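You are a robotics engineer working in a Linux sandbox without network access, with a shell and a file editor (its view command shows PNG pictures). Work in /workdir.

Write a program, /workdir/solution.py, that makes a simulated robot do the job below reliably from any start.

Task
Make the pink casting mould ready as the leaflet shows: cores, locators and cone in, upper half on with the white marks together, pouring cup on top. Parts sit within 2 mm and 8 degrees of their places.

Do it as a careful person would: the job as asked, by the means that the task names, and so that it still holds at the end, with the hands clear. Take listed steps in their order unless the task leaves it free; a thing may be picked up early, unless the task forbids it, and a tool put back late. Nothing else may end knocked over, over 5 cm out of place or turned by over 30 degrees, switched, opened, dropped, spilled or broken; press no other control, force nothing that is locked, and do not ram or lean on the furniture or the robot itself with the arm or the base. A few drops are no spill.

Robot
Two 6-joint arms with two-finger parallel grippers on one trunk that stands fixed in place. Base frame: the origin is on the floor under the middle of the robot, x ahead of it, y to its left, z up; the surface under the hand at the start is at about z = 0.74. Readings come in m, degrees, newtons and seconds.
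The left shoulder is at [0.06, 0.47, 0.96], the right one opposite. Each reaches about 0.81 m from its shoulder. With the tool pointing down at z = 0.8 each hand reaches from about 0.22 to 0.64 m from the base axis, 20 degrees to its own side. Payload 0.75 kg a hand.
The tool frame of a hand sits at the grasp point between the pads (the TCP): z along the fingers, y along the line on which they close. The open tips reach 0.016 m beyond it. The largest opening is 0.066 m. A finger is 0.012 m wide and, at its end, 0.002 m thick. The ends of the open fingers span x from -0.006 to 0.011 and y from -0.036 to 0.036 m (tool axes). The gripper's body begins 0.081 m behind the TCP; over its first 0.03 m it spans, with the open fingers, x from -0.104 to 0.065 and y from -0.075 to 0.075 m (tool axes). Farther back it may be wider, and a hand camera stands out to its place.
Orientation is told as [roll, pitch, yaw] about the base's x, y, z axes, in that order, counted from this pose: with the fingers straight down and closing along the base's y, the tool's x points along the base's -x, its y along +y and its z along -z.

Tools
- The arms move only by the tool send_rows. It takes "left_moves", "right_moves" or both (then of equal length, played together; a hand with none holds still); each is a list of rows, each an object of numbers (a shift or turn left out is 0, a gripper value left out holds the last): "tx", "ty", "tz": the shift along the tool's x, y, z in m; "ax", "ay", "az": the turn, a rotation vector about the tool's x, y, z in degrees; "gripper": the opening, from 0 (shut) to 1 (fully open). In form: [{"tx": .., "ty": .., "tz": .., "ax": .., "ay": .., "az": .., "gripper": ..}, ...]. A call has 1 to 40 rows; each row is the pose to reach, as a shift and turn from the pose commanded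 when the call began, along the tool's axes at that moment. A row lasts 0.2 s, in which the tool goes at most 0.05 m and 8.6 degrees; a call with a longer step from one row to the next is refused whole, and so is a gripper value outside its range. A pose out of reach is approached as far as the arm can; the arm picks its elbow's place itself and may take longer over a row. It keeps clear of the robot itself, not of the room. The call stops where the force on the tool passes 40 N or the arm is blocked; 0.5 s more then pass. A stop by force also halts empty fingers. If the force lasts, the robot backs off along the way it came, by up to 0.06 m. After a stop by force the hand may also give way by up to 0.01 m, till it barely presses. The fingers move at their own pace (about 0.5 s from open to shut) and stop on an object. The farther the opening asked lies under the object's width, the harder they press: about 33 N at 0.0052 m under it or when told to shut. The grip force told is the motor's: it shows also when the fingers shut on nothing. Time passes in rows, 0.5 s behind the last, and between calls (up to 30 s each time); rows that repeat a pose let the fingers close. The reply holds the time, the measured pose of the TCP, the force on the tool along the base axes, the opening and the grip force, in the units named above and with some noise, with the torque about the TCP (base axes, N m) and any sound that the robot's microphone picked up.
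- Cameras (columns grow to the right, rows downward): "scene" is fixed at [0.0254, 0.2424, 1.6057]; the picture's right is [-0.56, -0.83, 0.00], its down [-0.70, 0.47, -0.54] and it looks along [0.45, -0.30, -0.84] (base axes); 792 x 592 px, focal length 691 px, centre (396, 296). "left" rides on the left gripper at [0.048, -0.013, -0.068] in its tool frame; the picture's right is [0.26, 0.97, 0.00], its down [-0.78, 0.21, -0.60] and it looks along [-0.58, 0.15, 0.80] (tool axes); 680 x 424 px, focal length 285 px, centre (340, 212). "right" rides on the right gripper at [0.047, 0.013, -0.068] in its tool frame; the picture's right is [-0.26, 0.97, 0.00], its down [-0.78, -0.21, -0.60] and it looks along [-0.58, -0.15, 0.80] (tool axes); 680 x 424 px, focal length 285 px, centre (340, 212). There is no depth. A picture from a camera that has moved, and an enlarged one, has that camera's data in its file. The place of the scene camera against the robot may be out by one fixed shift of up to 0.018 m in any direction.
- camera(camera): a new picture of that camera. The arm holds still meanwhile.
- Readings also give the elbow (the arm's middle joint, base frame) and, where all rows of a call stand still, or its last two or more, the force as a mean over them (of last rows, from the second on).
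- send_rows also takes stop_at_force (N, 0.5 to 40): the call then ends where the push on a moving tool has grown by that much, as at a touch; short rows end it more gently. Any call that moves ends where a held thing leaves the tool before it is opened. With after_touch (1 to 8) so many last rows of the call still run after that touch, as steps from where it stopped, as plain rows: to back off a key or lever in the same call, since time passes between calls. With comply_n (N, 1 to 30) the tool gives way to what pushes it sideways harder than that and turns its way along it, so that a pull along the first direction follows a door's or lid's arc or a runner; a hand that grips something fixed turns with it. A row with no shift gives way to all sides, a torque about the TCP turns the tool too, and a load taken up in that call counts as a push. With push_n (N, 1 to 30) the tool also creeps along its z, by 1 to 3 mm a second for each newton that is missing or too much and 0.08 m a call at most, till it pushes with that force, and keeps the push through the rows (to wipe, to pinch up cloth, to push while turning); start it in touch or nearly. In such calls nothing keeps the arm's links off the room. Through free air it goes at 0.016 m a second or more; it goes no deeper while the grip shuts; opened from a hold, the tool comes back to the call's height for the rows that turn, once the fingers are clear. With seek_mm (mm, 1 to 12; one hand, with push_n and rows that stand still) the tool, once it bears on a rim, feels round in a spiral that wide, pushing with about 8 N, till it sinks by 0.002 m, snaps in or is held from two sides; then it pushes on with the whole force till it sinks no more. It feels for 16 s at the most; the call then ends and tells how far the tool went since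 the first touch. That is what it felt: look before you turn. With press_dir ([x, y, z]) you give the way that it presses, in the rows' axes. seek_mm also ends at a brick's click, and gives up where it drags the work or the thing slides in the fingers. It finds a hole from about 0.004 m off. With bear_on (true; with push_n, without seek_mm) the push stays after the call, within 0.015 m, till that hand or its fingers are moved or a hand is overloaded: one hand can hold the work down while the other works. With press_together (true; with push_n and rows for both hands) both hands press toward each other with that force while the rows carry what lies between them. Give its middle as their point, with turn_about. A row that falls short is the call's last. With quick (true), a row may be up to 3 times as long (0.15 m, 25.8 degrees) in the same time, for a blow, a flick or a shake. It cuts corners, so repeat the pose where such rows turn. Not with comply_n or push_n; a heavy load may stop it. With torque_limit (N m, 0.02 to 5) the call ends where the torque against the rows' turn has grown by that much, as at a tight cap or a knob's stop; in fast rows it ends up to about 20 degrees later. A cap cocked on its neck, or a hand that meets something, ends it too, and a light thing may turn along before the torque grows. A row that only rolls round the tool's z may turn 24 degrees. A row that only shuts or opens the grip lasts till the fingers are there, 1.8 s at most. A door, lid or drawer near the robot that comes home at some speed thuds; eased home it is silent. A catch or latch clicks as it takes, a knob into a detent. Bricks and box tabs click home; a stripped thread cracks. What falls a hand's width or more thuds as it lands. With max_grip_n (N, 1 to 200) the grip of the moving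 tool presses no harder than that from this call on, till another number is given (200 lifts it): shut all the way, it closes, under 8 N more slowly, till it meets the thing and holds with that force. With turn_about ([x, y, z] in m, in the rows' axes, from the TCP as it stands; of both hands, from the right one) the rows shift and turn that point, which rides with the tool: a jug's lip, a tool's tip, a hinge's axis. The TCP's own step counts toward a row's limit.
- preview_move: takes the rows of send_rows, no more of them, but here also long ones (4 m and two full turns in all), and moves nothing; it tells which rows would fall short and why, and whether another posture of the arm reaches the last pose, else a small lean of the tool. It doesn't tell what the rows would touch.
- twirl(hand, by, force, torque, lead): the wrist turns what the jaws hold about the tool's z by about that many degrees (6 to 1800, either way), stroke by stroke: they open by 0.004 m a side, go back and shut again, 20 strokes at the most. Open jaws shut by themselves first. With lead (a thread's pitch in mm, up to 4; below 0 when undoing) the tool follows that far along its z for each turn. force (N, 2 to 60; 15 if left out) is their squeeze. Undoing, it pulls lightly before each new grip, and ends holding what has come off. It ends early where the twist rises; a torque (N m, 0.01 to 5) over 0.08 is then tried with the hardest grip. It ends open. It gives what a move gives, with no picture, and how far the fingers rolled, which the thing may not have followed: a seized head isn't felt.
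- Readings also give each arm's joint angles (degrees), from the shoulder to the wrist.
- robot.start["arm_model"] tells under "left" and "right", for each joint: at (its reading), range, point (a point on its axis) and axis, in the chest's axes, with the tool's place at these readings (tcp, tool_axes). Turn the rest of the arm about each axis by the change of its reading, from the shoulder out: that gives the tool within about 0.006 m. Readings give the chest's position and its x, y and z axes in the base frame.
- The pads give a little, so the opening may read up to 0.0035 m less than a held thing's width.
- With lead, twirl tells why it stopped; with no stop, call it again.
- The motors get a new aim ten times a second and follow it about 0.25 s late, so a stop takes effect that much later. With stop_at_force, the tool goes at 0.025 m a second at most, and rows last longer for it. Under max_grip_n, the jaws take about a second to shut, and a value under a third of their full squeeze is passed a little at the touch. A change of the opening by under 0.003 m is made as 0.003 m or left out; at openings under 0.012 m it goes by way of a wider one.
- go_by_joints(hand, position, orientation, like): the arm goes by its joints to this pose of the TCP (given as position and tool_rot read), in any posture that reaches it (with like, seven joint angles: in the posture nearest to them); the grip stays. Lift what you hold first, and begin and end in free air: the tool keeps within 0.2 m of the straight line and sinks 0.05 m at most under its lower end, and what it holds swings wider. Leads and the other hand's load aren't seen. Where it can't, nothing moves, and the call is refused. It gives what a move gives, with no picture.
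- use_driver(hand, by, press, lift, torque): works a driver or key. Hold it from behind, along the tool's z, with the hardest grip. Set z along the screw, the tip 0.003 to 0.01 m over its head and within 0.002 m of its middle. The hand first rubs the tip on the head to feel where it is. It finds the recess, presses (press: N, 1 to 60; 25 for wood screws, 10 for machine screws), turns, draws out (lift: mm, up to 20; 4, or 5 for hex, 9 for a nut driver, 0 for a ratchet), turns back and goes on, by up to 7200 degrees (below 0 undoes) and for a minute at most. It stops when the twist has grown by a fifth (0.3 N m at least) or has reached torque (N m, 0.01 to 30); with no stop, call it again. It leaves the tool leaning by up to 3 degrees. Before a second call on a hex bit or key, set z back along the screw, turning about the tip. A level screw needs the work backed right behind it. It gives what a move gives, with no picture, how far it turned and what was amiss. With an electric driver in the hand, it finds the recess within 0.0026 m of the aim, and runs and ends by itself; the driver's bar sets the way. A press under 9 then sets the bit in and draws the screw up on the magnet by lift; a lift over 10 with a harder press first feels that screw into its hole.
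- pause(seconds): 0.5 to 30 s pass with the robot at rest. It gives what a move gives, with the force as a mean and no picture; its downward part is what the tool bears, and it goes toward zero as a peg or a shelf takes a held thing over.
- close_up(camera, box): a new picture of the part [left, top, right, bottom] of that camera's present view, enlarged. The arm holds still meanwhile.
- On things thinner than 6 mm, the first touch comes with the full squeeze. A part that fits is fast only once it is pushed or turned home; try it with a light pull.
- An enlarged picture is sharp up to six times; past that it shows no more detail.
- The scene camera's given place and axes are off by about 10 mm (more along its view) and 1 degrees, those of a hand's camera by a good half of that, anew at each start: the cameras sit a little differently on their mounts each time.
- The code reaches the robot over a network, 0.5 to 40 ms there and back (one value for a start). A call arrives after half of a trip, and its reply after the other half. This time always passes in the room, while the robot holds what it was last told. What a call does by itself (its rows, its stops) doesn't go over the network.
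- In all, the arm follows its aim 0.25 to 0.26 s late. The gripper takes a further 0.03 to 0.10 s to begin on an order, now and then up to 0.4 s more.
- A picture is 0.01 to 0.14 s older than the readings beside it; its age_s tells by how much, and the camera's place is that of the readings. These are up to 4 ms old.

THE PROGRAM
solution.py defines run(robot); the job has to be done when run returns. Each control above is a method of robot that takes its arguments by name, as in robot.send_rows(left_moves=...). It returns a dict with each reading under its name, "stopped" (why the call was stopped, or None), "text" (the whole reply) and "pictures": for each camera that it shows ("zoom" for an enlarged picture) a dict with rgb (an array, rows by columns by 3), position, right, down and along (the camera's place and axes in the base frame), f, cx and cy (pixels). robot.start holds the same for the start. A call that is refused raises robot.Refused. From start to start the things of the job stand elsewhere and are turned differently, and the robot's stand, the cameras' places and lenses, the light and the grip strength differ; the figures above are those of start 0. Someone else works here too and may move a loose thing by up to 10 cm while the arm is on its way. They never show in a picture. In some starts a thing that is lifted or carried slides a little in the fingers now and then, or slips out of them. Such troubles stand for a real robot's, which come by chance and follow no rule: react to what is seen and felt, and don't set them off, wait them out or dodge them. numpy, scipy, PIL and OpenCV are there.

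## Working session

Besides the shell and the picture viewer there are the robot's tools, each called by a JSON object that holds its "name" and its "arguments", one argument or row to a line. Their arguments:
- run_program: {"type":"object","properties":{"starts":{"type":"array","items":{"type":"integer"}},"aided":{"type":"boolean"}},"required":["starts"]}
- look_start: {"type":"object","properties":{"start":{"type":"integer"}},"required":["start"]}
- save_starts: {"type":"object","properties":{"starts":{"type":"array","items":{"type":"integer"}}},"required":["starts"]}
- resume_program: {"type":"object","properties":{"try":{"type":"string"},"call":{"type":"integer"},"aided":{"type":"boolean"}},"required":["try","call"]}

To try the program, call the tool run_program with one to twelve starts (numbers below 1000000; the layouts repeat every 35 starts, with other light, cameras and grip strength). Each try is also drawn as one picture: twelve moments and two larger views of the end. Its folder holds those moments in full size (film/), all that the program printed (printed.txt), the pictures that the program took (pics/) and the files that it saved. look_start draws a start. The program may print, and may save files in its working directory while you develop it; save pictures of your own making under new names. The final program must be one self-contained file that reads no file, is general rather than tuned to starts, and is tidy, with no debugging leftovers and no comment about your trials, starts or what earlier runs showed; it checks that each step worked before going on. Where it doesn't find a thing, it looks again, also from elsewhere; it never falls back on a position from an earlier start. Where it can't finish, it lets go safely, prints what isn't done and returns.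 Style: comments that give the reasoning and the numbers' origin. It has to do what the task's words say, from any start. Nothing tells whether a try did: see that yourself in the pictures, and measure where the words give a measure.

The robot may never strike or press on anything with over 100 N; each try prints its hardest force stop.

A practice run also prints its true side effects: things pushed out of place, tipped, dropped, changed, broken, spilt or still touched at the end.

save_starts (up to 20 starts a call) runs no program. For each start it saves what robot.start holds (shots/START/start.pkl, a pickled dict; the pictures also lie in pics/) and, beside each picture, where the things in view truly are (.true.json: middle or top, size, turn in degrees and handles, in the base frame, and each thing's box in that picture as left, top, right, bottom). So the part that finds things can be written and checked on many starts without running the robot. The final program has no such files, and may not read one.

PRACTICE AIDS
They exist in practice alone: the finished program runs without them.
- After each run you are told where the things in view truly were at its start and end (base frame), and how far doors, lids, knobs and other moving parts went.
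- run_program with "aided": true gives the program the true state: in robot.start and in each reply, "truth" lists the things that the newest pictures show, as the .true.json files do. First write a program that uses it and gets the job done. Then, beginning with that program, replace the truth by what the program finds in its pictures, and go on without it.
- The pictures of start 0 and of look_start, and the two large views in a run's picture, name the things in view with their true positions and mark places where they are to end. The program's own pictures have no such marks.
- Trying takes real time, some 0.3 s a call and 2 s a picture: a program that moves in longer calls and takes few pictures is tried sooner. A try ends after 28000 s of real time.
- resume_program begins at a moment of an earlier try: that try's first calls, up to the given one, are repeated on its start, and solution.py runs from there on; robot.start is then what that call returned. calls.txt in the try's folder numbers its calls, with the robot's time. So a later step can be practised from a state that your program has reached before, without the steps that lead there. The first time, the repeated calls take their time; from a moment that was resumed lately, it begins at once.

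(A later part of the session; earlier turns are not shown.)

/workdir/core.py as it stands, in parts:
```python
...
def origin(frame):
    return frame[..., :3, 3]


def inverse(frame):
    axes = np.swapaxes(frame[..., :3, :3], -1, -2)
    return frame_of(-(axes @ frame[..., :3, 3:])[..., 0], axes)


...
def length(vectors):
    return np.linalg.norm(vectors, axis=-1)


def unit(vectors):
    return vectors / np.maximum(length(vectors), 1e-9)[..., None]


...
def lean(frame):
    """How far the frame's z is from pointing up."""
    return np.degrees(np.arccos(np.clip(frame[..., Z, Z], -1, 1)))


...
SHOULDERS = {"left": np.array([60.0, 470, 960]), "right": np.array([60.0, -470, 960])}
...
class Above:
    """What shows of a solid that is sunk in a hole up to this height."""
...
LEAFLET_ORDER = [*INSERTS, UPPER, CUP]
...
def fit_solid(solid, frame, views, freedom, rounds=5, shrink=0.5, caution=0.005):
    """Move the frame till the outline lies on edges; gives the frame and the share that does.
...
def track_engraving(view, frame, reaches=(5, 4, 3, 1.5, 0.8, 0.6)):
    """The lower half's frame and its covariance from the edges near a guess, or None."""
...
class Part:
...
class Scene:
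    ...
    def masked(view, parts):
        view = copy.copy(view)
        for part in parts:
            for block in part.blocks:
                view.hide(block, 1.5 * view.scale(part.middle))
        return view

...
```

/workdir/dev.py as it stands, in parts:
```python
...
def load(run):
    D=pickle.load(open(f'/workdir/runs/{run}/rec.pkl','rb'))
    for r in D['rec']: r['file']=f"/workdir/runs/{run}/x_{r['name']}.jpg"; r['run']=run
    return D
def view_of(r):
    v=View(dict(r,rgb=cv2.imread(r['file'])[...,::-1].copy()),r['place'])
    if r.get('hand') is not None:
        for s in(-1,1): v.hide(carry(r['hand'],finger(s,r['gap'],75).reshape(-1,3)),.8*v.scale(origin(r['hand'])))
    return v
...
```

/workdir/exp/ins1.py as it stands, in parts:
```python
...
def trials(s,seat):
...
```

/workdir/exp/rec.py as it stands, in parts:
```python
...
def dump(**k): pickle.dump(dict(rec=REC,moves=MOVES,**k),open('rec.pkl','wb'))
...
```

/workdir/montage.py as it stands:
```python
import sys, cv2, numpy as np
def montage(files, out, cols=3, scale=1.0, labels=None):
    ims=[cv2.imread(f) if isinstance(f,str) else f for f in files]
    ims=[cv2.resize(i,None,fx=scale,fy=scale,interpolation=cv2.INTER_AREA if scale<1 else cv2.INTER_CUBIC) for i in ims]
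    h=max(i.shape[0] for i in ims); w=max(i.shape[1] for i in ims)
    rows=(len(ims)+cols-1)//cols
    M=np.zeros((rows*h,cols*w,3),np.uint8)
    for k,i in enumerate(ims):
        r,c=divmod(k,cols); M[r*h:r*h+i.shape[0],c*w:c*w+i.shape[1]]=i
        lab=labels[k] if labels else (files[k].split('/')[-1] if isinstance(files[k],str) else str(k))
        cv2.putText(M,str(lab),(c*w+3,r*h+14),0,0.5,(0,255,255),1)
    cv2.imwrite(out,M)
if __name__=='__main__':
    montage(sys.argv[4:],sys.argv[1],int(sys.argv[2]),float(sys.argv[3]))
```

```bash
cd /workdir && cat > exp/an1.py <<'E'
from dev import *
import sys
KIND={k.name:k for k in LEAFLET_ORDER}
rows=[]
for d in sorted(glob.glob('runs/015_*')):
    run=os.path.basename(d); D=load(run); R={r['name']:r for r in D['rec']}; TT=pickle.load(open(d+'/trials.pkl','rb'))['trials']
    for T in TT:
        r=R[T['pic']]; v=view_of(r); kind=KIND[T['kind']]; part=Part(kind,r['hand']@T['held'])
        f,sc=fit_solid(Above(kind.solid,3),part.frame,[v],np.array([np.r_[r['hand'][:3,0],0,0,0],np.r_[r['hand'][:3,2],0,0,0],np.r_[0,0,0,2*r['hand'][:3,1]]])*.5,5,.6)
        vm=Scene.masked(v,[part]); m=track_engraving(vm,r['mould'],(2,1.5,.8,.6))
        if not m: continue
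        seat=inverse(r['mould'])@T['goal']
        e=origin(part.frame)-origin(m[0]@seat); e2=origin(f)-origin(m[0]@seat)
        ax=unit(r['hand'][:3,0]*[1,1,0]); ay=np.cross([0,0,1],ax); loc=lambda p:np.array([p@ax,p@ay,p[2]])
        rad=unit((origin(r['hand'])-SHOULDERS[T['side']])*[1,1,0]); rl=lambda p:np.array([p@rad,p@np.cross([0,0,1],rad),p[2]])
        rows.append(dict(T,run=run,e=loc(e),e2=loc(e2),rd=loc(T['first']),dr=rl(e-T['first']),aimerr=rl(T['first']-T['off']),tilt=180-lean(r['hand'])))
pickle.dump(rows,open('/tmp/rows.pkl','wb'))
print(len(rows))
for k in ('drop core','round core','cone'):
    Q=[r for r in rows if r['kind']==k]
    print(k,len(Q),'vision-reading (radial)',np.median([r['dr'] for r in Q],0),np.std([r['dr'] for r in Q],0),'z seen',np.median([r['e'][2] for r in Q]),'first-off',np.median([r['aimerr'] for r in Q],0),np.std([r['aimerr'] for r in Q],0))
    for r in sorted([r for r in Q if r['method']=='seek'],key=lambda r:length(r['e'][:2])):
        print('  ',r['run'][9:],r['side'][0],'t%.0f'%r['tilt'],r['e'],r['ok'],'%.1f'%r.get('dt',0),'end',r['end'],'swing %.0f'%r['slid'][4],'sank' if 'sank' in str(r.get('text')) else '')
E
./py exp/an1.py
```

```text
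171
drop core 52 vision-reading (radial) [0.13 0.09 0.11] [0.7  0.34 0.18] z seen 9.818557502004012 first-off [ 0.26 -0.05  9.92] [0.75 0.6  0.99]
   29 l t35 [0.03 0.06 9.34] True 5.3 end [ 0.61 -1.43  0.93] swing -2 sank
   16 l t24 [0.17 0.16 9.4 ] True 11.6 end [-1.21  0.8   1.28] swing -5 sank
   8 l t28 [-0.19  0.24  8.99] True 5.9 end [ 0.4  -0.27  0.45] swing -2 sank
   4 l t12 [-0.33 -0.15  8.44] True 5.4 end [ 1.16 -1.04 -0.29] swing 2 sank
   4 l t4 [-0.45  0.25  8.69] True 7.5 end [0.14 0.09 0.34] swing -0 sank
   3 l t3 [ 0.57 -0.26  9.09] True 7.3 end [-2.29  1.42  2.31] swing -8 sank
   18 l t11 [-0.24  0.66 10.08] True 6.3 end [-0.11 -0.19  0.1 ] swing -0 sank
   4 l t11 [ 0.53  0.78 11.35] True 3.5 end [ 0.39 -0.69  0.87] swing 4 sank
   29 l t40 [0.51 0.86 9.52] True 5.0 end [ 0.52 -1.07  1.25] swing 2 sank
   18 l t7 [ 1.09 -0.14  9.32] True 5.1 end [ 0.43 -0.42  0.19] swing 0 sank
   18 l t4 [1.1  0.05 8.91] True 5.1 end [ 0.04 -0.18  0.27] swing 0 sank
   8 l t34 [ 0.15  1.18 10.38] True 18.2 end [ 0.79 -2.59  2.31] swing -0 
   4 l t7 [-0.94 -0.75  9.59] True 8.6 end [-2.78  1.23  0.32] swing -4 sank
   8 l t19 [1.14 0.69 9.31] False 17.6 end [-4.76 -5.15  5.71] swing -5 
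   4 l t11 [-1.47 -0.14  8.1 ] True 6.6 end [ 0.8  -1.22 -0.31] swing -1 sank
   12 l t6 [-1.34  0.74 10.48] False 17.7 end [-2.05 -4.43  6.61] swing -2 
   8 l t31 [1.49 0.7  8.64] True 2.9 end [ 1.5  -2.22  1.17] swing -1 sank
   8 l t37 [ 1.57  0.63 11.04] True 13.0 end [ 2.42 -1.92  1.99] swing -2 sank
   18 l t7 [ 0.64  1.72 10.2 ] True 9.1 end [-1.35 -0.47  0.46] swing 1 sank
   3 l t12 [-0.65  1.77  9.69] False 17.9 end [-0.66  1.24  3.59] swing -10 
   18 l t8 [-1.95  1.   10.63] False 17.8 end [ 2.75 -2.06  8.78] swing -1 
   7 l t14 [-1.33 -2.06 13.61] False 18.2 end [ 3.6  -4.12  6.56] swing -25 
   4 l t11 [-2.53  0.65  8.6 ] True 5.3 end [ 1.05 -1.27 -0.41] swing 2 sank
   3 l t7 [-1.25 -2.36 10.93] True 9.9 end [-1.17  0.75  1.08] swing -4 sank
   18 l t12 [-2.98 -0.32  9.82] True 7.7 end [-1.29  1.03  0.3 ] swing -4 sank
   29 l t44 [ 1.43  2.98 10.33] True 10.5 end [-0.86 -0.14 -0.09] swing 1 sank
round core 69 vision-reading (radial) [0.19 0.17 0.  ] [0.91 0.41 0.19] z seen 8.86102610643752 first-off [0.43 0.17 8.82] [0.87 0.61 1.11]
   29 r t9 [-0.12 -0.08  6.29] True 4.5 end [ 0.24  0.18 -1.07] swing -4 sank
   8 r t27 [-0.25  0.06  6.55] True 7.2 end [-1.17 -2.6   2.3 ] swing 0 sank
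   16 l t36 [-0.38  0.06  6.55] True 7.1 end [ 1.51 -1.26  1.62] swing 1 sank
   3 l t2 [ 0.34 -0.2   7.62] True 4.3 end [-0.24 -0.12  0.33] swing 0 sank
   8 r t28 [-0.42  0.03  6.58] True 3.5 end [ 0.61  0.44 -0.01] swing -0 sank
   16 l t28 [-0.31  0.32  9.43] True 5.2 end [-0.37 -0.5   0.3 ] swing -2 sank
   12 l t37 [ 0.52 -0.12  8.5 ] True 5.1 end [ 0.25 -1.45  0.39] swing -3 sank
   18 l t29 [-0.04  0.55  7.66] True 6.7 end [ 0.84 -0.84  0.27] swing -0 sank
   12 l t34 [-0.29 -0.48  8.97] True 3.0 end [ 0.35 -0.9   0.34] swing -1 sank
   8 r t28 [-0.58  0.34  9.26] True 18.9 end [-0.28  0.46  0.15] swing 0 
   16 l t37 [-0.23  0.74  8.91] True 5.0 end [ 0.02 -0.9   1.65] swing 1 sank
   4 l t1 [0.81 0.69 8.43] True 7.4 end [ 0.15  0.15 -0.46] swing 1 sank
   12 l t47 [1.06 0.23 8.47] False 17.5 end [ 2.65 -3.4   7.45] swing 14 
   3 l t1 [-0.2   1.08  8.68] True 18.2 end [ 3.76  2.91 -0.33] swing 1 
   18 l t31 [-0.24  1.23  7.52] True 18.1 end [ 0.1  -0.49  0.17] swing -1 
   16 l t31 [-0.97  0.8   8.5 ] True 5.4 end [ 0.22 -0.88  1.69] swing -1 sank
   16 l t36 [ 1.15 -0.5   8.96] True 12.1 end [-1.65 -3.34  1.95] swing 5 sank
   18 l t30 [-0.49  1.16  7.83] True 3.1 end [ 0.31  0.14 -0.18] swing -1 sank
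   29 r t9 [0.49 1.16 8.11] False 12.4 end [ 3.98 -0.5   2.02] swing -20 sank
   18 l t31 [-0.92  0.87  6.92] True 3.2 end [ 1.08 -0.15  0.18] swing -1 sank
   12 l t9 [-1.32  0.11  7.49] True 4.9 end [-0.68  0.07 -1.84] swing 0 sank
   3 l t2 [0.94 0.94 9.55] True 8.4 end [-0.95 -0.75 -0.77] swing 3 sank
   12 l t15 [0.7  1.26 7.83] True 5.1 end [ 0.96 -2.02  1.16] swing -9 sank
   3 l t1 [ 0.39 -1.44  8.24] True 4.7 end [ 0.75 -1.01  0.  ] swing -1 sank
   18 l t34 [1.65 0.07 9.96] True 8.2 end [-0.99  0.92  0.25] swing 5 sank
   18 l t27 [ 1.15 -1.39  8.63] True 5.2 end [ 0.69 -0.46  0.14] swing -2 sank
   8 r t2 [1.79 0.61 9.28] False 17.3 end [ 1.54 -3.19  3.06] swing 29 
   3 l t2 [-0.06 -2.05  9.63] True 10.4 end [-0.38 -0.32 -0.34] swing 2 sank
   12 l t36 [-0.21  2.39 10.29] True 6.8 end [-0.86  0.83  1.36] swing 4 sank
   3 l t2 [ 2.57 -0.59  9.69] True 6.9 end [-3.21  1.38 -0.49] swing 3 sank
   8 r t27 [ 1.96 -2.35 10.22] True 8.0 end [-0.38 -2.7   2.35] swing 1 sank
   16 l t37 [0.69 3.02 9.8 ] True 7.9 end [-1.12  0.02  1.31] swing 2 sank
   4 l t1 [ 1.89 -2.48  9.59] False 10.5 end [-4.  -4.4  3.2] swing -3 sank
   8 r t26 [ 3.32 -2.38 10.15] False 9.3 end [ 8.19 -3.81  8.72] swing -0 
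cone 50 vision-reading (radial) [0.21 0.1  0.16] [0.71 0.99 0.21] z seen 6.246611087897406 first-off [ 0.94 -0.01  6.07] [0.82 0.45 1.13]
   8 l t15 [-0.17 -0.18  5.3 ] True 9.0 end [-1.43  1.37 -0.36] swing -2 sank
   3 l t2 [-0.05  0.25  2.58] True 5.7 end [ 0.23 -0.63  0.36] swing 0 sank
   18 r t2 [-0.17  0.32  3.42] True 10.7 end [1.64 2.49 0.28] swing -1 sank
   3 l t2 [ 0.21 -0.35  5.44] True 12.0 end [7.56 4.2  0.61] swing 0 
   8 l t14 [ 0.45 -0.15  3.47] True 17.5 end [ 1.75  2.49 -0.04] swing 1 
   4 l t1 [0.44 0.32 3.33] True 11.8 end [6.31 7.03 0.56] swing -1 
   8 l t16 [-0.79 -0.05  7.22] True 11.1 end [-1.03  1.55 -0.24] swing 0 sank
   3 l t2 [0.98 0.72 5.87] True 11.2 end [ 0.56  0.42 -0.37] swing 0 sank
   18 r t1 [1.38 1.26 6.09] True 8.2 end [0.36 0.09 0.12] swing 4 sank
   3 l t1 [1.41 1.34 5.97] True 10.6 end [-1.17 -0.36 -0.02] swing 2 sank
   18 r t1 [-1.47  1.35  5.92] True 10.5 end [ 0.22 -0.18 -0.14] swing 1 sank
   18 r t4 [-1.63 -1.22  6.28] True 7.4 end [0.24 0.03 0.04] swing -1 sank
   18 r t1 [ 1.49 -1.42  6.52] True 8.7 end [0.44 0.09 0.44] swing -0 sank
   16 l t41 [-1.59  1.38  6.25] False 17.7 end [-2.42 -2.77  2.51] swing -17 
   18 r t0 [2.19 0.22 6.29] True 8.1 end [0.44 0.   0.61] swing 3 sank
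   3 l t2 [2.12 0.95 6.3 ] True 17.4 end [-0.79  1.37 -0.41] swing -2 
   3 l t1 [ 0.92 -2.38  6.38] False 12.7 end [-4.52 -5.64  5.83] swing -1 
   12 l t22 [-1.16 -2.43  6.25] False 18.3 end [ 1.62 -2.46  2.78] swing -10 sank
   4 l t1 [-2.57 -1.23  6.17] False 17.4 end [-0.44 -3.99  4.76] swing -1 
   12 l t20 [-2.88  0.14  6.23] False 16.0 end [-2.15 -4.39  4.55] swing 2 
   12 l t22 [-2.49 -1.79  6.29] False 13.1 end [ 3.48 -1.19  5.72] swing 0 
   8 l t14 [-3.02 -1.08  6.19] True 8.5 end [-0.29 -0.05  0.67] swing -5 sank
   29 r t3 [-1.63  3.89  6.46] False 8.5 end [-4.54  7.06  5.81] swing -2 
   29 r t1 [-4.27  2.63  6.44] True 14.0 end [ 1.   -4.73  0.13] swing -2 sank
   12 l t18 [-5.24 -0.79  6.59] False 17.9 end [ 3.26 -1.96  5.78] swing 2 
```

```bash
cd /workdir && wc -l src/*.py && cat src/a_geometry.py src/d_arm.py
```

```text
   168 src/a_geometry.py
   155 src/b_shapes.py
   341 src/c_vision.py
   159 src/c_wparts.py
   307 src/d_arm.py
   232 src/e_space.py
   185 src/f_plan.py
   367 src/g_scene.py
   313 src/h_job.py
  2227 total
import copy

import cv2
import numpy as np
from scipy.spatial.transform import Rotation

# ---------------------------------------------------------------------------
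# Frames. Lengths are in millimetres and angles in degrees. A frame is a 4 x 4
# matrix; the helpers also take whole arrays of them.
# ---------------------------------------------------------------------------

X, Y, Z = range(3)


def shift(x=0.0, y=0.0, z=0.0):
    x, y, z = np.broadcast_arrays(x, y, z)
    frame = np.tile(np.eye(4), x.shape + (1, 1))
    frame[..., :3, 3] = np.stack([x, y, z], -1)
    return frame


def shift_to(point):
    return shift(*np.moveaxis(np.asarray(point, float), -1, 0))


def about(axis, degrees):
    angle = np.radians(degrees)
    frame = np.tile(np.eye(4), angle.shape + (1, 1))
    a, b = (axis + 1) % 3, (axis + 2) % 3
    frame[..., a, a] = frame[..., b, b] = np.cos(angle)
    frame[..., b, a] = np.sin(angle)
    frame[..., a, b] = -np.sin(angle)
    return frame


def frame_of(point, axes):
    frame = shift_to(point)
    frame[..., :3, :3] = axes
    return frame


def origin(frame):
    return frame[..., :3, 3]


def inverse(frame):
    axes = np.swapaxes(frame[..., :3, :3], -1, -2)
    return frame_of(-(axes @ frame[..., :3, 3:])[..., 0], axes)


def carry(frame, points):
    """Points given in the frame, in the axes that the frame is given in."""
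    return points @ np.swapaxes(frame[..., :3, :3], -1, -2) + frame[..., None, :3, 3]


def nudged(frame, step):
    """The frame shifted by step[:3] and turned about its origin by step[3:]."""
    step = np.asarray(step, float)
    turn = Rotation.from_rotvec(step[..., 3:], degrees=True).as_matrix()
    return frame_of(origin(frame) + step[..., :3], turn @ frame[..., :3, :3])


def step_between(start, end):
    """The step that nudges the one frame onto the other."""
    turn = end[..., :3, :3] @ np.swapaxes(start[..., :3, :3], -1, -2)
    turn = Rotation.from_matrix(turn).as_rotvec(degrees=True)
    return np.concatenate([origin(end) - origin(start), turn], -1)


def length(vectors):
    return np.linalg.norm(vectors, axis=-1)


def unit(vectors):
    return vectors / np.maximum(length(vectors), 1e-9)[..., None]


def level(degrees):
    """The level unit vector with this heading."""
    angle = np.radians(degrees)
    return np.stack([np.cos(angle), np.sin(angle), 0 * angle], -1)


def heading(vectors):
    return np.degrees(np.arctan2(vectors[..., Y], vectors[..., X]))


def angle_between(a, b):
    return np.degrees(np.arccos(np.clip((unit(a) * unit(b)).sum(-1), -1, 1)))


def wrapped(degrees):
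    return (degrees + 180) % 360 - 180


def lean(frame):
    """How far the frame's z is from pointing up."""
    return np.degrees(np.arccos(np.clip(frame[..., Z, Z], -1, 1)))


def grid(*ranges):
    """Every combination of the ranges, as one flat array for each of them."""
    return [values.ravel() for values in np.meshgrid(*ranges, indexing="ij")]


# ---------------------------------------------------------------------------
# Kinematics. The six joints are waist, shoulder, elbow, forearm roll, wrist
# pitch and wrist roll; the lengths and ranges are those of the robot's arm model.
# ---------------------------------------------------------------------------

SHOULDERS = {"left": np.array([60.0, 470, 960]), "right": np.array([60.0, -470, 960])}
UPPER_ARM = np.array([60.0, 0, 300])
FOREARM = 300.0
WRIST_TO_TCP = 200.0
FINGERS_DOWN = about(Y, 180.0)
# The wrist is kept bent, away from its singularity, and all joints some degrees
# inside their ranges, since the command has to run ahead of the joint.
LOWEST_ANGLES = np.array([-120, -60, -59, -150, 10, -168.0])
HIGHEST_ANGLES = np.array([120, 66, 80, 150, 118, 168.0])


def links(side, angles):
    """Frames after each of the six joints, and that of the TCP."""
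    offsets = [SHOULDERS[side], (0, 0, 0), UPPER_ARM, (FOREARM, 0, 0), (0, 0, 0), (0, 0, 0)]
    frames = [np.eye(4)]
    for joint, (offset, axis) in enumerate(zip(offsets, (Z, Y, Y, X, Y, X))):
        frames.append(frames[-1] @ shift(*offset) @ about(axis, angles[..., joint]))
    return frames[1:] + [frames[-1] @ shift(WRIST_TO_TCP) @ about(Y, 90.0)]


def tcp_of(side, angles):
    return links(side, angles)[-1]


def angles_of(side, tcp):
    """Joint angles, elbow up, for a pose of the TCP; out of reach the arm is straight."""
    wrist = origin(tcp) - WRIST_TO_TCP * tcp[..., :3, Z] - SHOULDERS[side]
    out, up, span, upper = length(wrist[..., :2]), wrist[..., Z], length(wrist), length(UPPER_ARM)
    bend = np.clip((upper**2 + span**2 - FOREARM**2) / (2 * upper * span), -1, 1)
    rise = np.arctan2(up, out) + np.arccos(bend)
    waist = heading(wrist)
    shoulder = np.degrees(np.arctan2(UPPER_ARM[Z], UPPER_ARM[X]) - rise)
    droop = -np.degrees(np.arctan2(up - upper * np.sin(rise), out - upper * np.cos(rise)))
    rest = about(Y, -droop) @ about(Z, -waist) @ tcp @ about(Y, -90.0)
    twists = np.degrees([np.arctan2(rest[..., Y, X], -rest[..., Z, X]),
                         np.arccos(np.clip(rest[..., X, X], -1, 1)),
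                         np.arctan2(rest[..., X, Y], rest[..., X, Z])])
    return np.stack([waist, shoulder, droop - shoulder, *twists], -1)


def gravity_torques(side, angles, load):
    """Torque of the weight on each joint in N m, for links of about 0.75 kg and a load in kg."""
    frames = links(side, angles)
    at = [origin(frame) / 1000 for frame in frames]
    masses = [(1, 0.8, (at[1] + at[2]) / 2), (2, 0.75, (at[2] + at[3]) / 2),
              (4, 0.75, at[3] + 0.4 * (at[6] - at[3])), (4, load, at[6])]
    torques = np.zeros(np.shape(angles))
    for joint, axis in ((1, Y), (2, Y), (3, X), (4, Y)):
        for last_joint, mass, centre in masses:
            if joint <= last_joint:
                moment = np.cross(centre - at[joint], [0, 0, -9.8 * mass])
                torques[..., joint] += (moment * frames[joint][..., :3, axis]).sum(-1)
    return torques


def hand_frame(point, yaw, pitch):
    """A hand whose fingers close along a level line; pitch swings them away from the camera."""
    return shift_to(point) @ about(Z, yaw) @ about(Y, -np.asarray(pitch, float)) @ FINGERS_DOWN


# ---------------------------------------------------------------------------
# Calibration. The hands truly lie some millimetres and degrees from where they
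# are read, so each sight of the lower half corrects a model of the arm (a Kalman
# filter): a shift of its base, an offset of each joint, and one of the hand.
# ---------------------------------------------------------------------------

TIPS_FROM_TCP = shift(3, 0, 16.5)
ARM_DOUBT = [5, 5, 5, 1, 1.5, 1.5, 3, 3, 1, 1, 1, 1, 1, 5]
MOULD_DOUBT = [300, 300, 90]


class Calibration:
    """The state holds 14 numbers for each arm, then x, y and heading of the lower half."""

    def __init__(self):
        self.state = np.zeros(31)
        self.doubt = np.diag(np.array(ARM_DOUBT * 2 + MOULD_DOUBT, float)**2)
        self.unloaded = None

    @staticmethod
    def terms(side, state):
        own = state[..., :14] if side == "left" else state[..., 14:28]
        offsets = np.concatenate([own[..., 3:8], 0 * own[..., :1]], -1)
        return shift_to(own[..., :3]), offsets, TIPS_FROM_TCP @ nudged(np.eye(4), own[..., 8:])

    def hand(self, side, angles, state=None):
        base, offsets, tips = self.terms(side, self.state if state is None else state)
        return base @ tcp_of(side, angles + offsets) @ tips

    def angles(self, side, hand):
        base, offsets, tips = self.terms(side, self.state)
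        return angles_of(side, inverse(base) @ hand @ inverse(tips)) - offsets

    def mould(self, state=None):
        x, y, turn = (self.state if state is None else state)[..., 28:].T
        return shift(x, y, MOULD_TOP) @ about(Z, turn)

    def release_mould(self, frame):
        """The lower half may have moved: start its place afresh from this frame."""
        self.state[28:] = [*origin(frame)[:2], heading(frame[:3, X])]
        self.doubt[28:], self.doubt[:, 28:] = 0, 0
        self.doubt[28:, 28:] = np.diag(np.array(MOULD_DOUBT, float)**2)

    def take_load(self, side):
        """A heavy load bends the arm further, by an amount that has to be learnt anew."""
        self.unloaded = self.state[:28].copy(), self.doubt.copy()
        bending = np.arange(4, 8) + 14 * (side == "right")
        self.doubt[bending, bending] += 0.5**2

    def shed_load(self):
        self.state[:28], self.doubt = self.unloaded

    def learn(self, side, angles, mould, spread):
        """Take in a sight of the lower half; False if it can't have stayed where it was."""
        seen = inverse(self.hand(side, angles)) @ mould
        # The arm is not quite rigid: 0.4 mm and 0.15 degrees are left over in any such model.
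        loose = 0.4 + 0.002 * length(origin(seen))
        noise = 0.3 * spread + np.diag([loose**2] * 3 + [0.15**2] * 3)
        state = self.state
        for _ in range(3):
            tried = state + np.vstack([np.zeros(31), 0.01 * np.eye(31)])
            misses = step_between(self.mould(tried), self.hand(side, angles, tried) @ seen)
            slopes = (misses[1:] - misses[0]).T / 0.01
            miss = misses[0] + slopes @ (self.state - state)
            weight = np.linalg.inv(slopes @ self.doubt @ slopes.T + noise)
            gain = self.doubt @ slopes.T @ weight
            state = self.state - gain @ miss
        if miss @ weight @ miss > 45:
            return False
        self.state, self.doubt = state, self.doubt - gain @ slopes @ self.doubt
        self.doubt[:28, :28] += np.diag((0.01 * np.array(ARM_DOUBT * 2))**2)
        return True


# ---------------------------------------------------------------------------
# Moving an arm
# ---------------------------------------------------------------------------

WIDEST_GAP = 66.0
# A soft joint with friction rests short of its command by a + b * torque + way * (c + d * |torque|)
# degrees, where way is the sign of its last motion. These are typical a, b, c and d, from the
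# difference of command and reading; each move refines them.
USUAL_LAG = [[0, 0, 0.15, 0, 0], [-0.4, -0.16, 0.2, 0.14, 0], [0, -0.1, 0.15, 0.08, 0],
             [0, -0.7, 0.15, 0, 0], [0, -0.7, 0.22, 0, 0], [0, 0, 0.22, 0, 0]]
# Steps under these angles, about 0.2 mm at the fingertips, are lost in the friction.
STILL = np.array([0.025, 0.04, 0.05, 0.05, 0.05, 0.2])
SHOULDER = np.eye(6)[1]
# Weights for a fine correction, in mm2 to the square degree: the wrist is to do most of it.
RELUCTANCE = [4, 0, 2, 0.05, 0.05, 1000]


class Blocked(Exception):
    """The arm was stopped on its way."""


def usual_mount(side):
    """The hand camera's place in the hand's frame, as the robot's description gives it."""
    sign = 1 if side == "left" else -1
    right, along = unit(np.array([[0.256 * sign, 0.967, 0], [-0.576, 0.153 * sign, 0.803]]))
    down = unit(np.cross(along, right))
    axes = np.stack([np.cross(down, along), down, along], -1)
    return inverse(TIPS_FROM_TCP) @ frame_of([47.3, -12.6 * sign, -68], axes)


class Arm:
    def __init__(self, robot, side, calibration):
        self.robot, self.side, self.calibration = robot, side, calibration
        self.mount = usual_mount(side)
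        self.lag = np.array(USUAL_LAG, float)
        self.lag_doubt = np.tile(np.diag([0.2, 0.05, 0.1, 0.03, 0.2])**2, (6, 1, 1))
        self.way = np.zeros(6)
        self.load = 0.0
        self.read(robot.start)
        self.aim = self.angles

    def read(self, reply):
        turn = Rotation.from_euler("xyz", reply[f"{self.side}_tool_rot"], degrees=True).as_matrix()
        tcp = frame_of(1000 * np.array(reply[f"{self.side}_position"]), turn) @ FINGERS_DOWN
        self.angles = angles_of(self.side, tcp)
        self.gap = 1000 * reply[f"{self.side}_finger_gap"]
        self.reply = reply

    @property
    def hand(self):
        return self.calibration.hand(self.side, self.angles)

    def angles_for(self, hand):
        return self.calibration.angles(self.side, hand)

    def set_load(self, mass):
        if mass and not self.load:
            self.calibration.take_load(self.side)
        elif self.load and not mass:
            self.calibration.shed_load()
        self.load = mass

    def restate_aim(self):
        """Command the aim absolutely, since rows only shift a command that can't be read."""
        tcp = tcp_of(self.side, self.aim) @ inverse(FINGERS_DOWN)
        try:
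            self.read(self.robot.go_by_joints(
                hand=self.side, position=(origin(tcp) / 1000).tolist(),
                orientation=Rotation.from_matrix(tcp[:3, :3]).as_euler("xyz", degrees=True).tolist(),
                like=self.reply[f"{self.side}_joint angles"]))
        except self.robot.Refused:
            self.aim = self.angles + (self.lag_terms(self.angles, self.way) * self.lag).sum(-1)

    def lag_terms(self, angles, way):
        torque = gravity_torques(self.side, angles, self.load)
        one = np.ones_like(torque)
        return np.stack([one, torque, way * one, way * abs(torque), one], -1)

    def forget_ripple(self, steps):
        """The last term is the friction's local ripple, which fades over some degrees of travel."""
        kept = np.exp(-abs(steps).sum(0) / 5 - 0.1)
        self.lag[:, 4] *= kept
        self.lag_doubt[:, 4] *= kept[:, None]
        self.lag_doubt[:, :, 4] *= kept[:, None]
        self.lag_doubt[:, 4, 4] += (1 - kept**2) * 0.2**2

    def learn_lag(self, moved):
        terms = self.lag_terms(self.angles, self.way)
        misses = self.aim - self.angles - (self.lag * terms).sum(1)
        # A joint that stuck tells something only if it was pulled harder than thought needed.
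        telling = (self.way != 0) & (abs(misses).max() < 2.5) & ((moved * self.way > 0.05) | (misses * self.way > 0))
        for joint in np.flatnonzero(telling):
            doubt, term = self.lag_doubt[joint], terms[joint]
            gain = doubt @ term / (term @ doubt @ term + 0.1**2)
            self.lag[joint] += gain * misses[joint].clip(-0.8, 0.8)
            doubt -= np.outer(gain, term @ doubt)

    def send(self, aims, gap=None, **options):
        """Command these joint angles one after the other, in rows within the robot's limits."""
        rows = []
        for start, end in zip([self.aim, *aims], aims):
            step = step_between(tcp_of(self.side, start), tcp_of(self.side, end))
            count = int(max(length(step[:3]) / 44, length(step[3:]) / 7.6)) + 1
            rows += list(np.linspace(start, end, count + 1)[1:])
        # 20 rows turn the tool by less than half a turn, which keeps their rotation vectors unique.
        for first in range(0, len(rows), 20):
            part = np.array(rows[first:first + 20])
            tools = inverse(tcp_of(self.side, self.aim)) @ tcp_of(self.side, part)
            steps = step_between(np.eye(4), tools) / [1000, 1000, 1000, 1, 1, 1]
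            moves = [dict(zip(("tx", "ty", "tz", "ax", "ay", "az"), step)) for step in steps.tolist()]
            if gap is not None:
                moves[0]["gripper"] = float(np.clip(gap / WIDEST_GAP, 0, 1))
            self.read(self.robot.send_rows(**{f"{self.side}_moves": moves}, **options))
            self.aim = part[-1]
            if self.reply["stopped"]:
                self.aim = self.angles
                raise Blocked(self.reply["stopped"])

    def follow(self, path, gap=None, free=True, **options):
        """Go along these joint angles, with each command ahead of its joint by the lag.

        A joint that is to stay is commanded to the middle of its friction, where it sticks.
        """
        before = self.angles
        steps = np.diff(np.vstack([before, path]), axis=0)
        ways = np.sign(steps) * (abs(steps).sum(0) > STILL)
        self.way = ways[-1]
        self.forget_ripple(steps)
        aims = path + (self.lag_terms(path, ways) * self.lag).sum(-1)
        self.send([*aims, aims[-1]], gap, **options)
        if free:
            self.learn_lag(self.angles - before)

    def slopes(self, point):
        """How far this point of the hand's frame goes for a degree of each joint."""
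        near = self.calibration.hand(self.side, self.angles + 0.01 * np.eye(6))
        return (carry(near, point[None])[:, 0] - carry(self.hand, point[None])).T / 0.01

    def settle(self, hand, tolerance, tries):
        """Correct till the fingertips are within the tolerance sideways and twice that in height."""
        for _ in range(tries):
            miss = origin(hand) - origin(self.hand)
            if length(miss * [1, 1, 0.5]) < tolerance:
                return
            # The three big joints alone make up for a small error of the wrist.
            slopes = self.slopes(np.zeros(3))[:, :3]
            step = np.linalg.solve(slopes.T @ slopes + 0.05 * np.eye(3), slopes.T @ miss)
            self.follow((self.angles + np.r_[step, 0, 0, 0])[None])

    def straight(self, start, end, pace):
        """Joint angles along the straight way between two poses of the hand, `pace` mm apart."""
        step = step_between(start, end)
        count = int(max(length(step[:3]) / pace, length(step[3:]) / 5)) + 1
        return self.angles_for(nudged(start, np.linspace(0, 1, count + 1)[1:, None] * step))

    def line(self, hand, pace=10.0, gap=None, **options):
        self.follow(self.straight(self.hand, hand, pace), gap, **options)

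    def swung_up(self, hand, height):
        """The pose from which the shoulder alone lowers the hand by so much into this one."""
        reach = length((origin(hand) - SHOULDERS[self.side])[:2])
        angles = self.angles_for(hand) - np.degrees(height / reach) * SHOULDER
        return self.calibration.hand(self.side, angles)

    def swing_in(self, foot, mouth, end):
        """Lead this point of the hand's frame through the mouth of a hole, and go on to `end`.

        Joints that start together break loose at different times, which throws the hand a
        millimetre or two off its line. So the light wrist joints take aim first, and then the
        shoulder alone swings the point 3 mm deep into the hole.
        """
        for tries_left in range(4, -1, -1):
            slopes, miss = self.slopes(foot), mouth - carry(self.hand, foot[None])[0]
            step = np.linalg.solve(slopes.T @ slopes + np.diag(RELUCTANCE), slopes.T @ miss)
            swing = step * SHOULDER
            if length(slopes @ swing - miss) < 0.35 or not tries_left:
                break
            self.follow((self.angles + step - swing)[None])
        swing -= 3 / slopes[Z, 1] * SHOULDER
        arc = self.angles + np.array([0.25, 0.5, 0.75, 1, 1])[:, None] * swing
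        rest = self.straight(self.calibration.hand(self.side, arc[-1]), end, 2.5)
        self.follow(np.vstack([arc, rest]), free=False)

    def grip(self, gap, **options):
        self.send([self.aim], gap, **options)

    def view_from(self, hand, picture=None):
        """What the camera sees with the hand in this pose, the fingers masked."""
        view = View(picture or self.robot.start["pictures"][self.side], hand @ self.mount)
        for side in (-1, 1):
            corners = carry(hand, finger(side, self.gap, 75).reshape(-1, 3))
            view.hide(corners, 0.8 * view.scale(origin(hand)))
        return view

    def picture(self, point=None, size=None):
        """A new view; with a point, enlarged to `size` mm around it."""
        if point is None:
            return self.view_from(self.hand, self.robot.camera(camera=self.side)["pictures"][self.side])
        whole = self.view_from(self.hand)
        frame = np.array(whole.free.shape[::-1], float)
        half = frame / 2 * np.clip(size * whole.scale(point) / frame[1], 1 / 6, 1)
        middle = np.clip(whole.pixels(point), half, frame - half)
        box = np.r_[middle - half, middle + half].clip(0, np.tile(frame, 2))
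        reply = self.robot.close_up(camera=self.side, box=box.tolist())
        return self.view_from(self.hand, reply["pictures"]["zoom"])

    def find_mount(self):
        """Find the open fingertips in the hand's own picture, which tells where the camera sits.

        Gives how well their silhouettes fit, and that mount.
        """
        view = self.picture(origin(self.hand), 80)
        view.place, view.free[:] = usual_mount(self.side), 1
        tips = Assembly([Solid(finger(side, self.gap, 16), 0.8) for side in (-1, 1)])
        bright = view.rgb.max(-1).clip(55, 100).astype(float)

        def likeness(frame):
            shares = []
            for side in (-1, 1):
                whole, tip = (carry(frame, finger(side, self.gap, back).reshape(-1, 3))
                              for back in (75, 1))
                near = view.cover(tip, 5 * view.scale(origin(frame))) > 0
                shares.append(correlation(bright[near], 1.0 - view.cover(whole)[near]))
            return np.mean(shares)

        frames = [fit_solid(tips, shift(x, y, z), [view], np.eye(6)[:3] * 3, 2)[0]
                  for x, y, z in zip(*grid([-8, 0, 8], [-8, 0, 8], [-8, 0, 8]))]
        fits = [fit_solid(tips, frame, [view], np.diag([1, 1, 1, 0.4, 0.4, 0.4]), 5, 0.6)
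                for frame in sorted(frames, key=likeness)[-6:]]
        frame, _ = max(fits, key=lambda fit: fit[1] + likeness(fit[0]))
        return likeness(frame), inverse(frame) @ view.place
```

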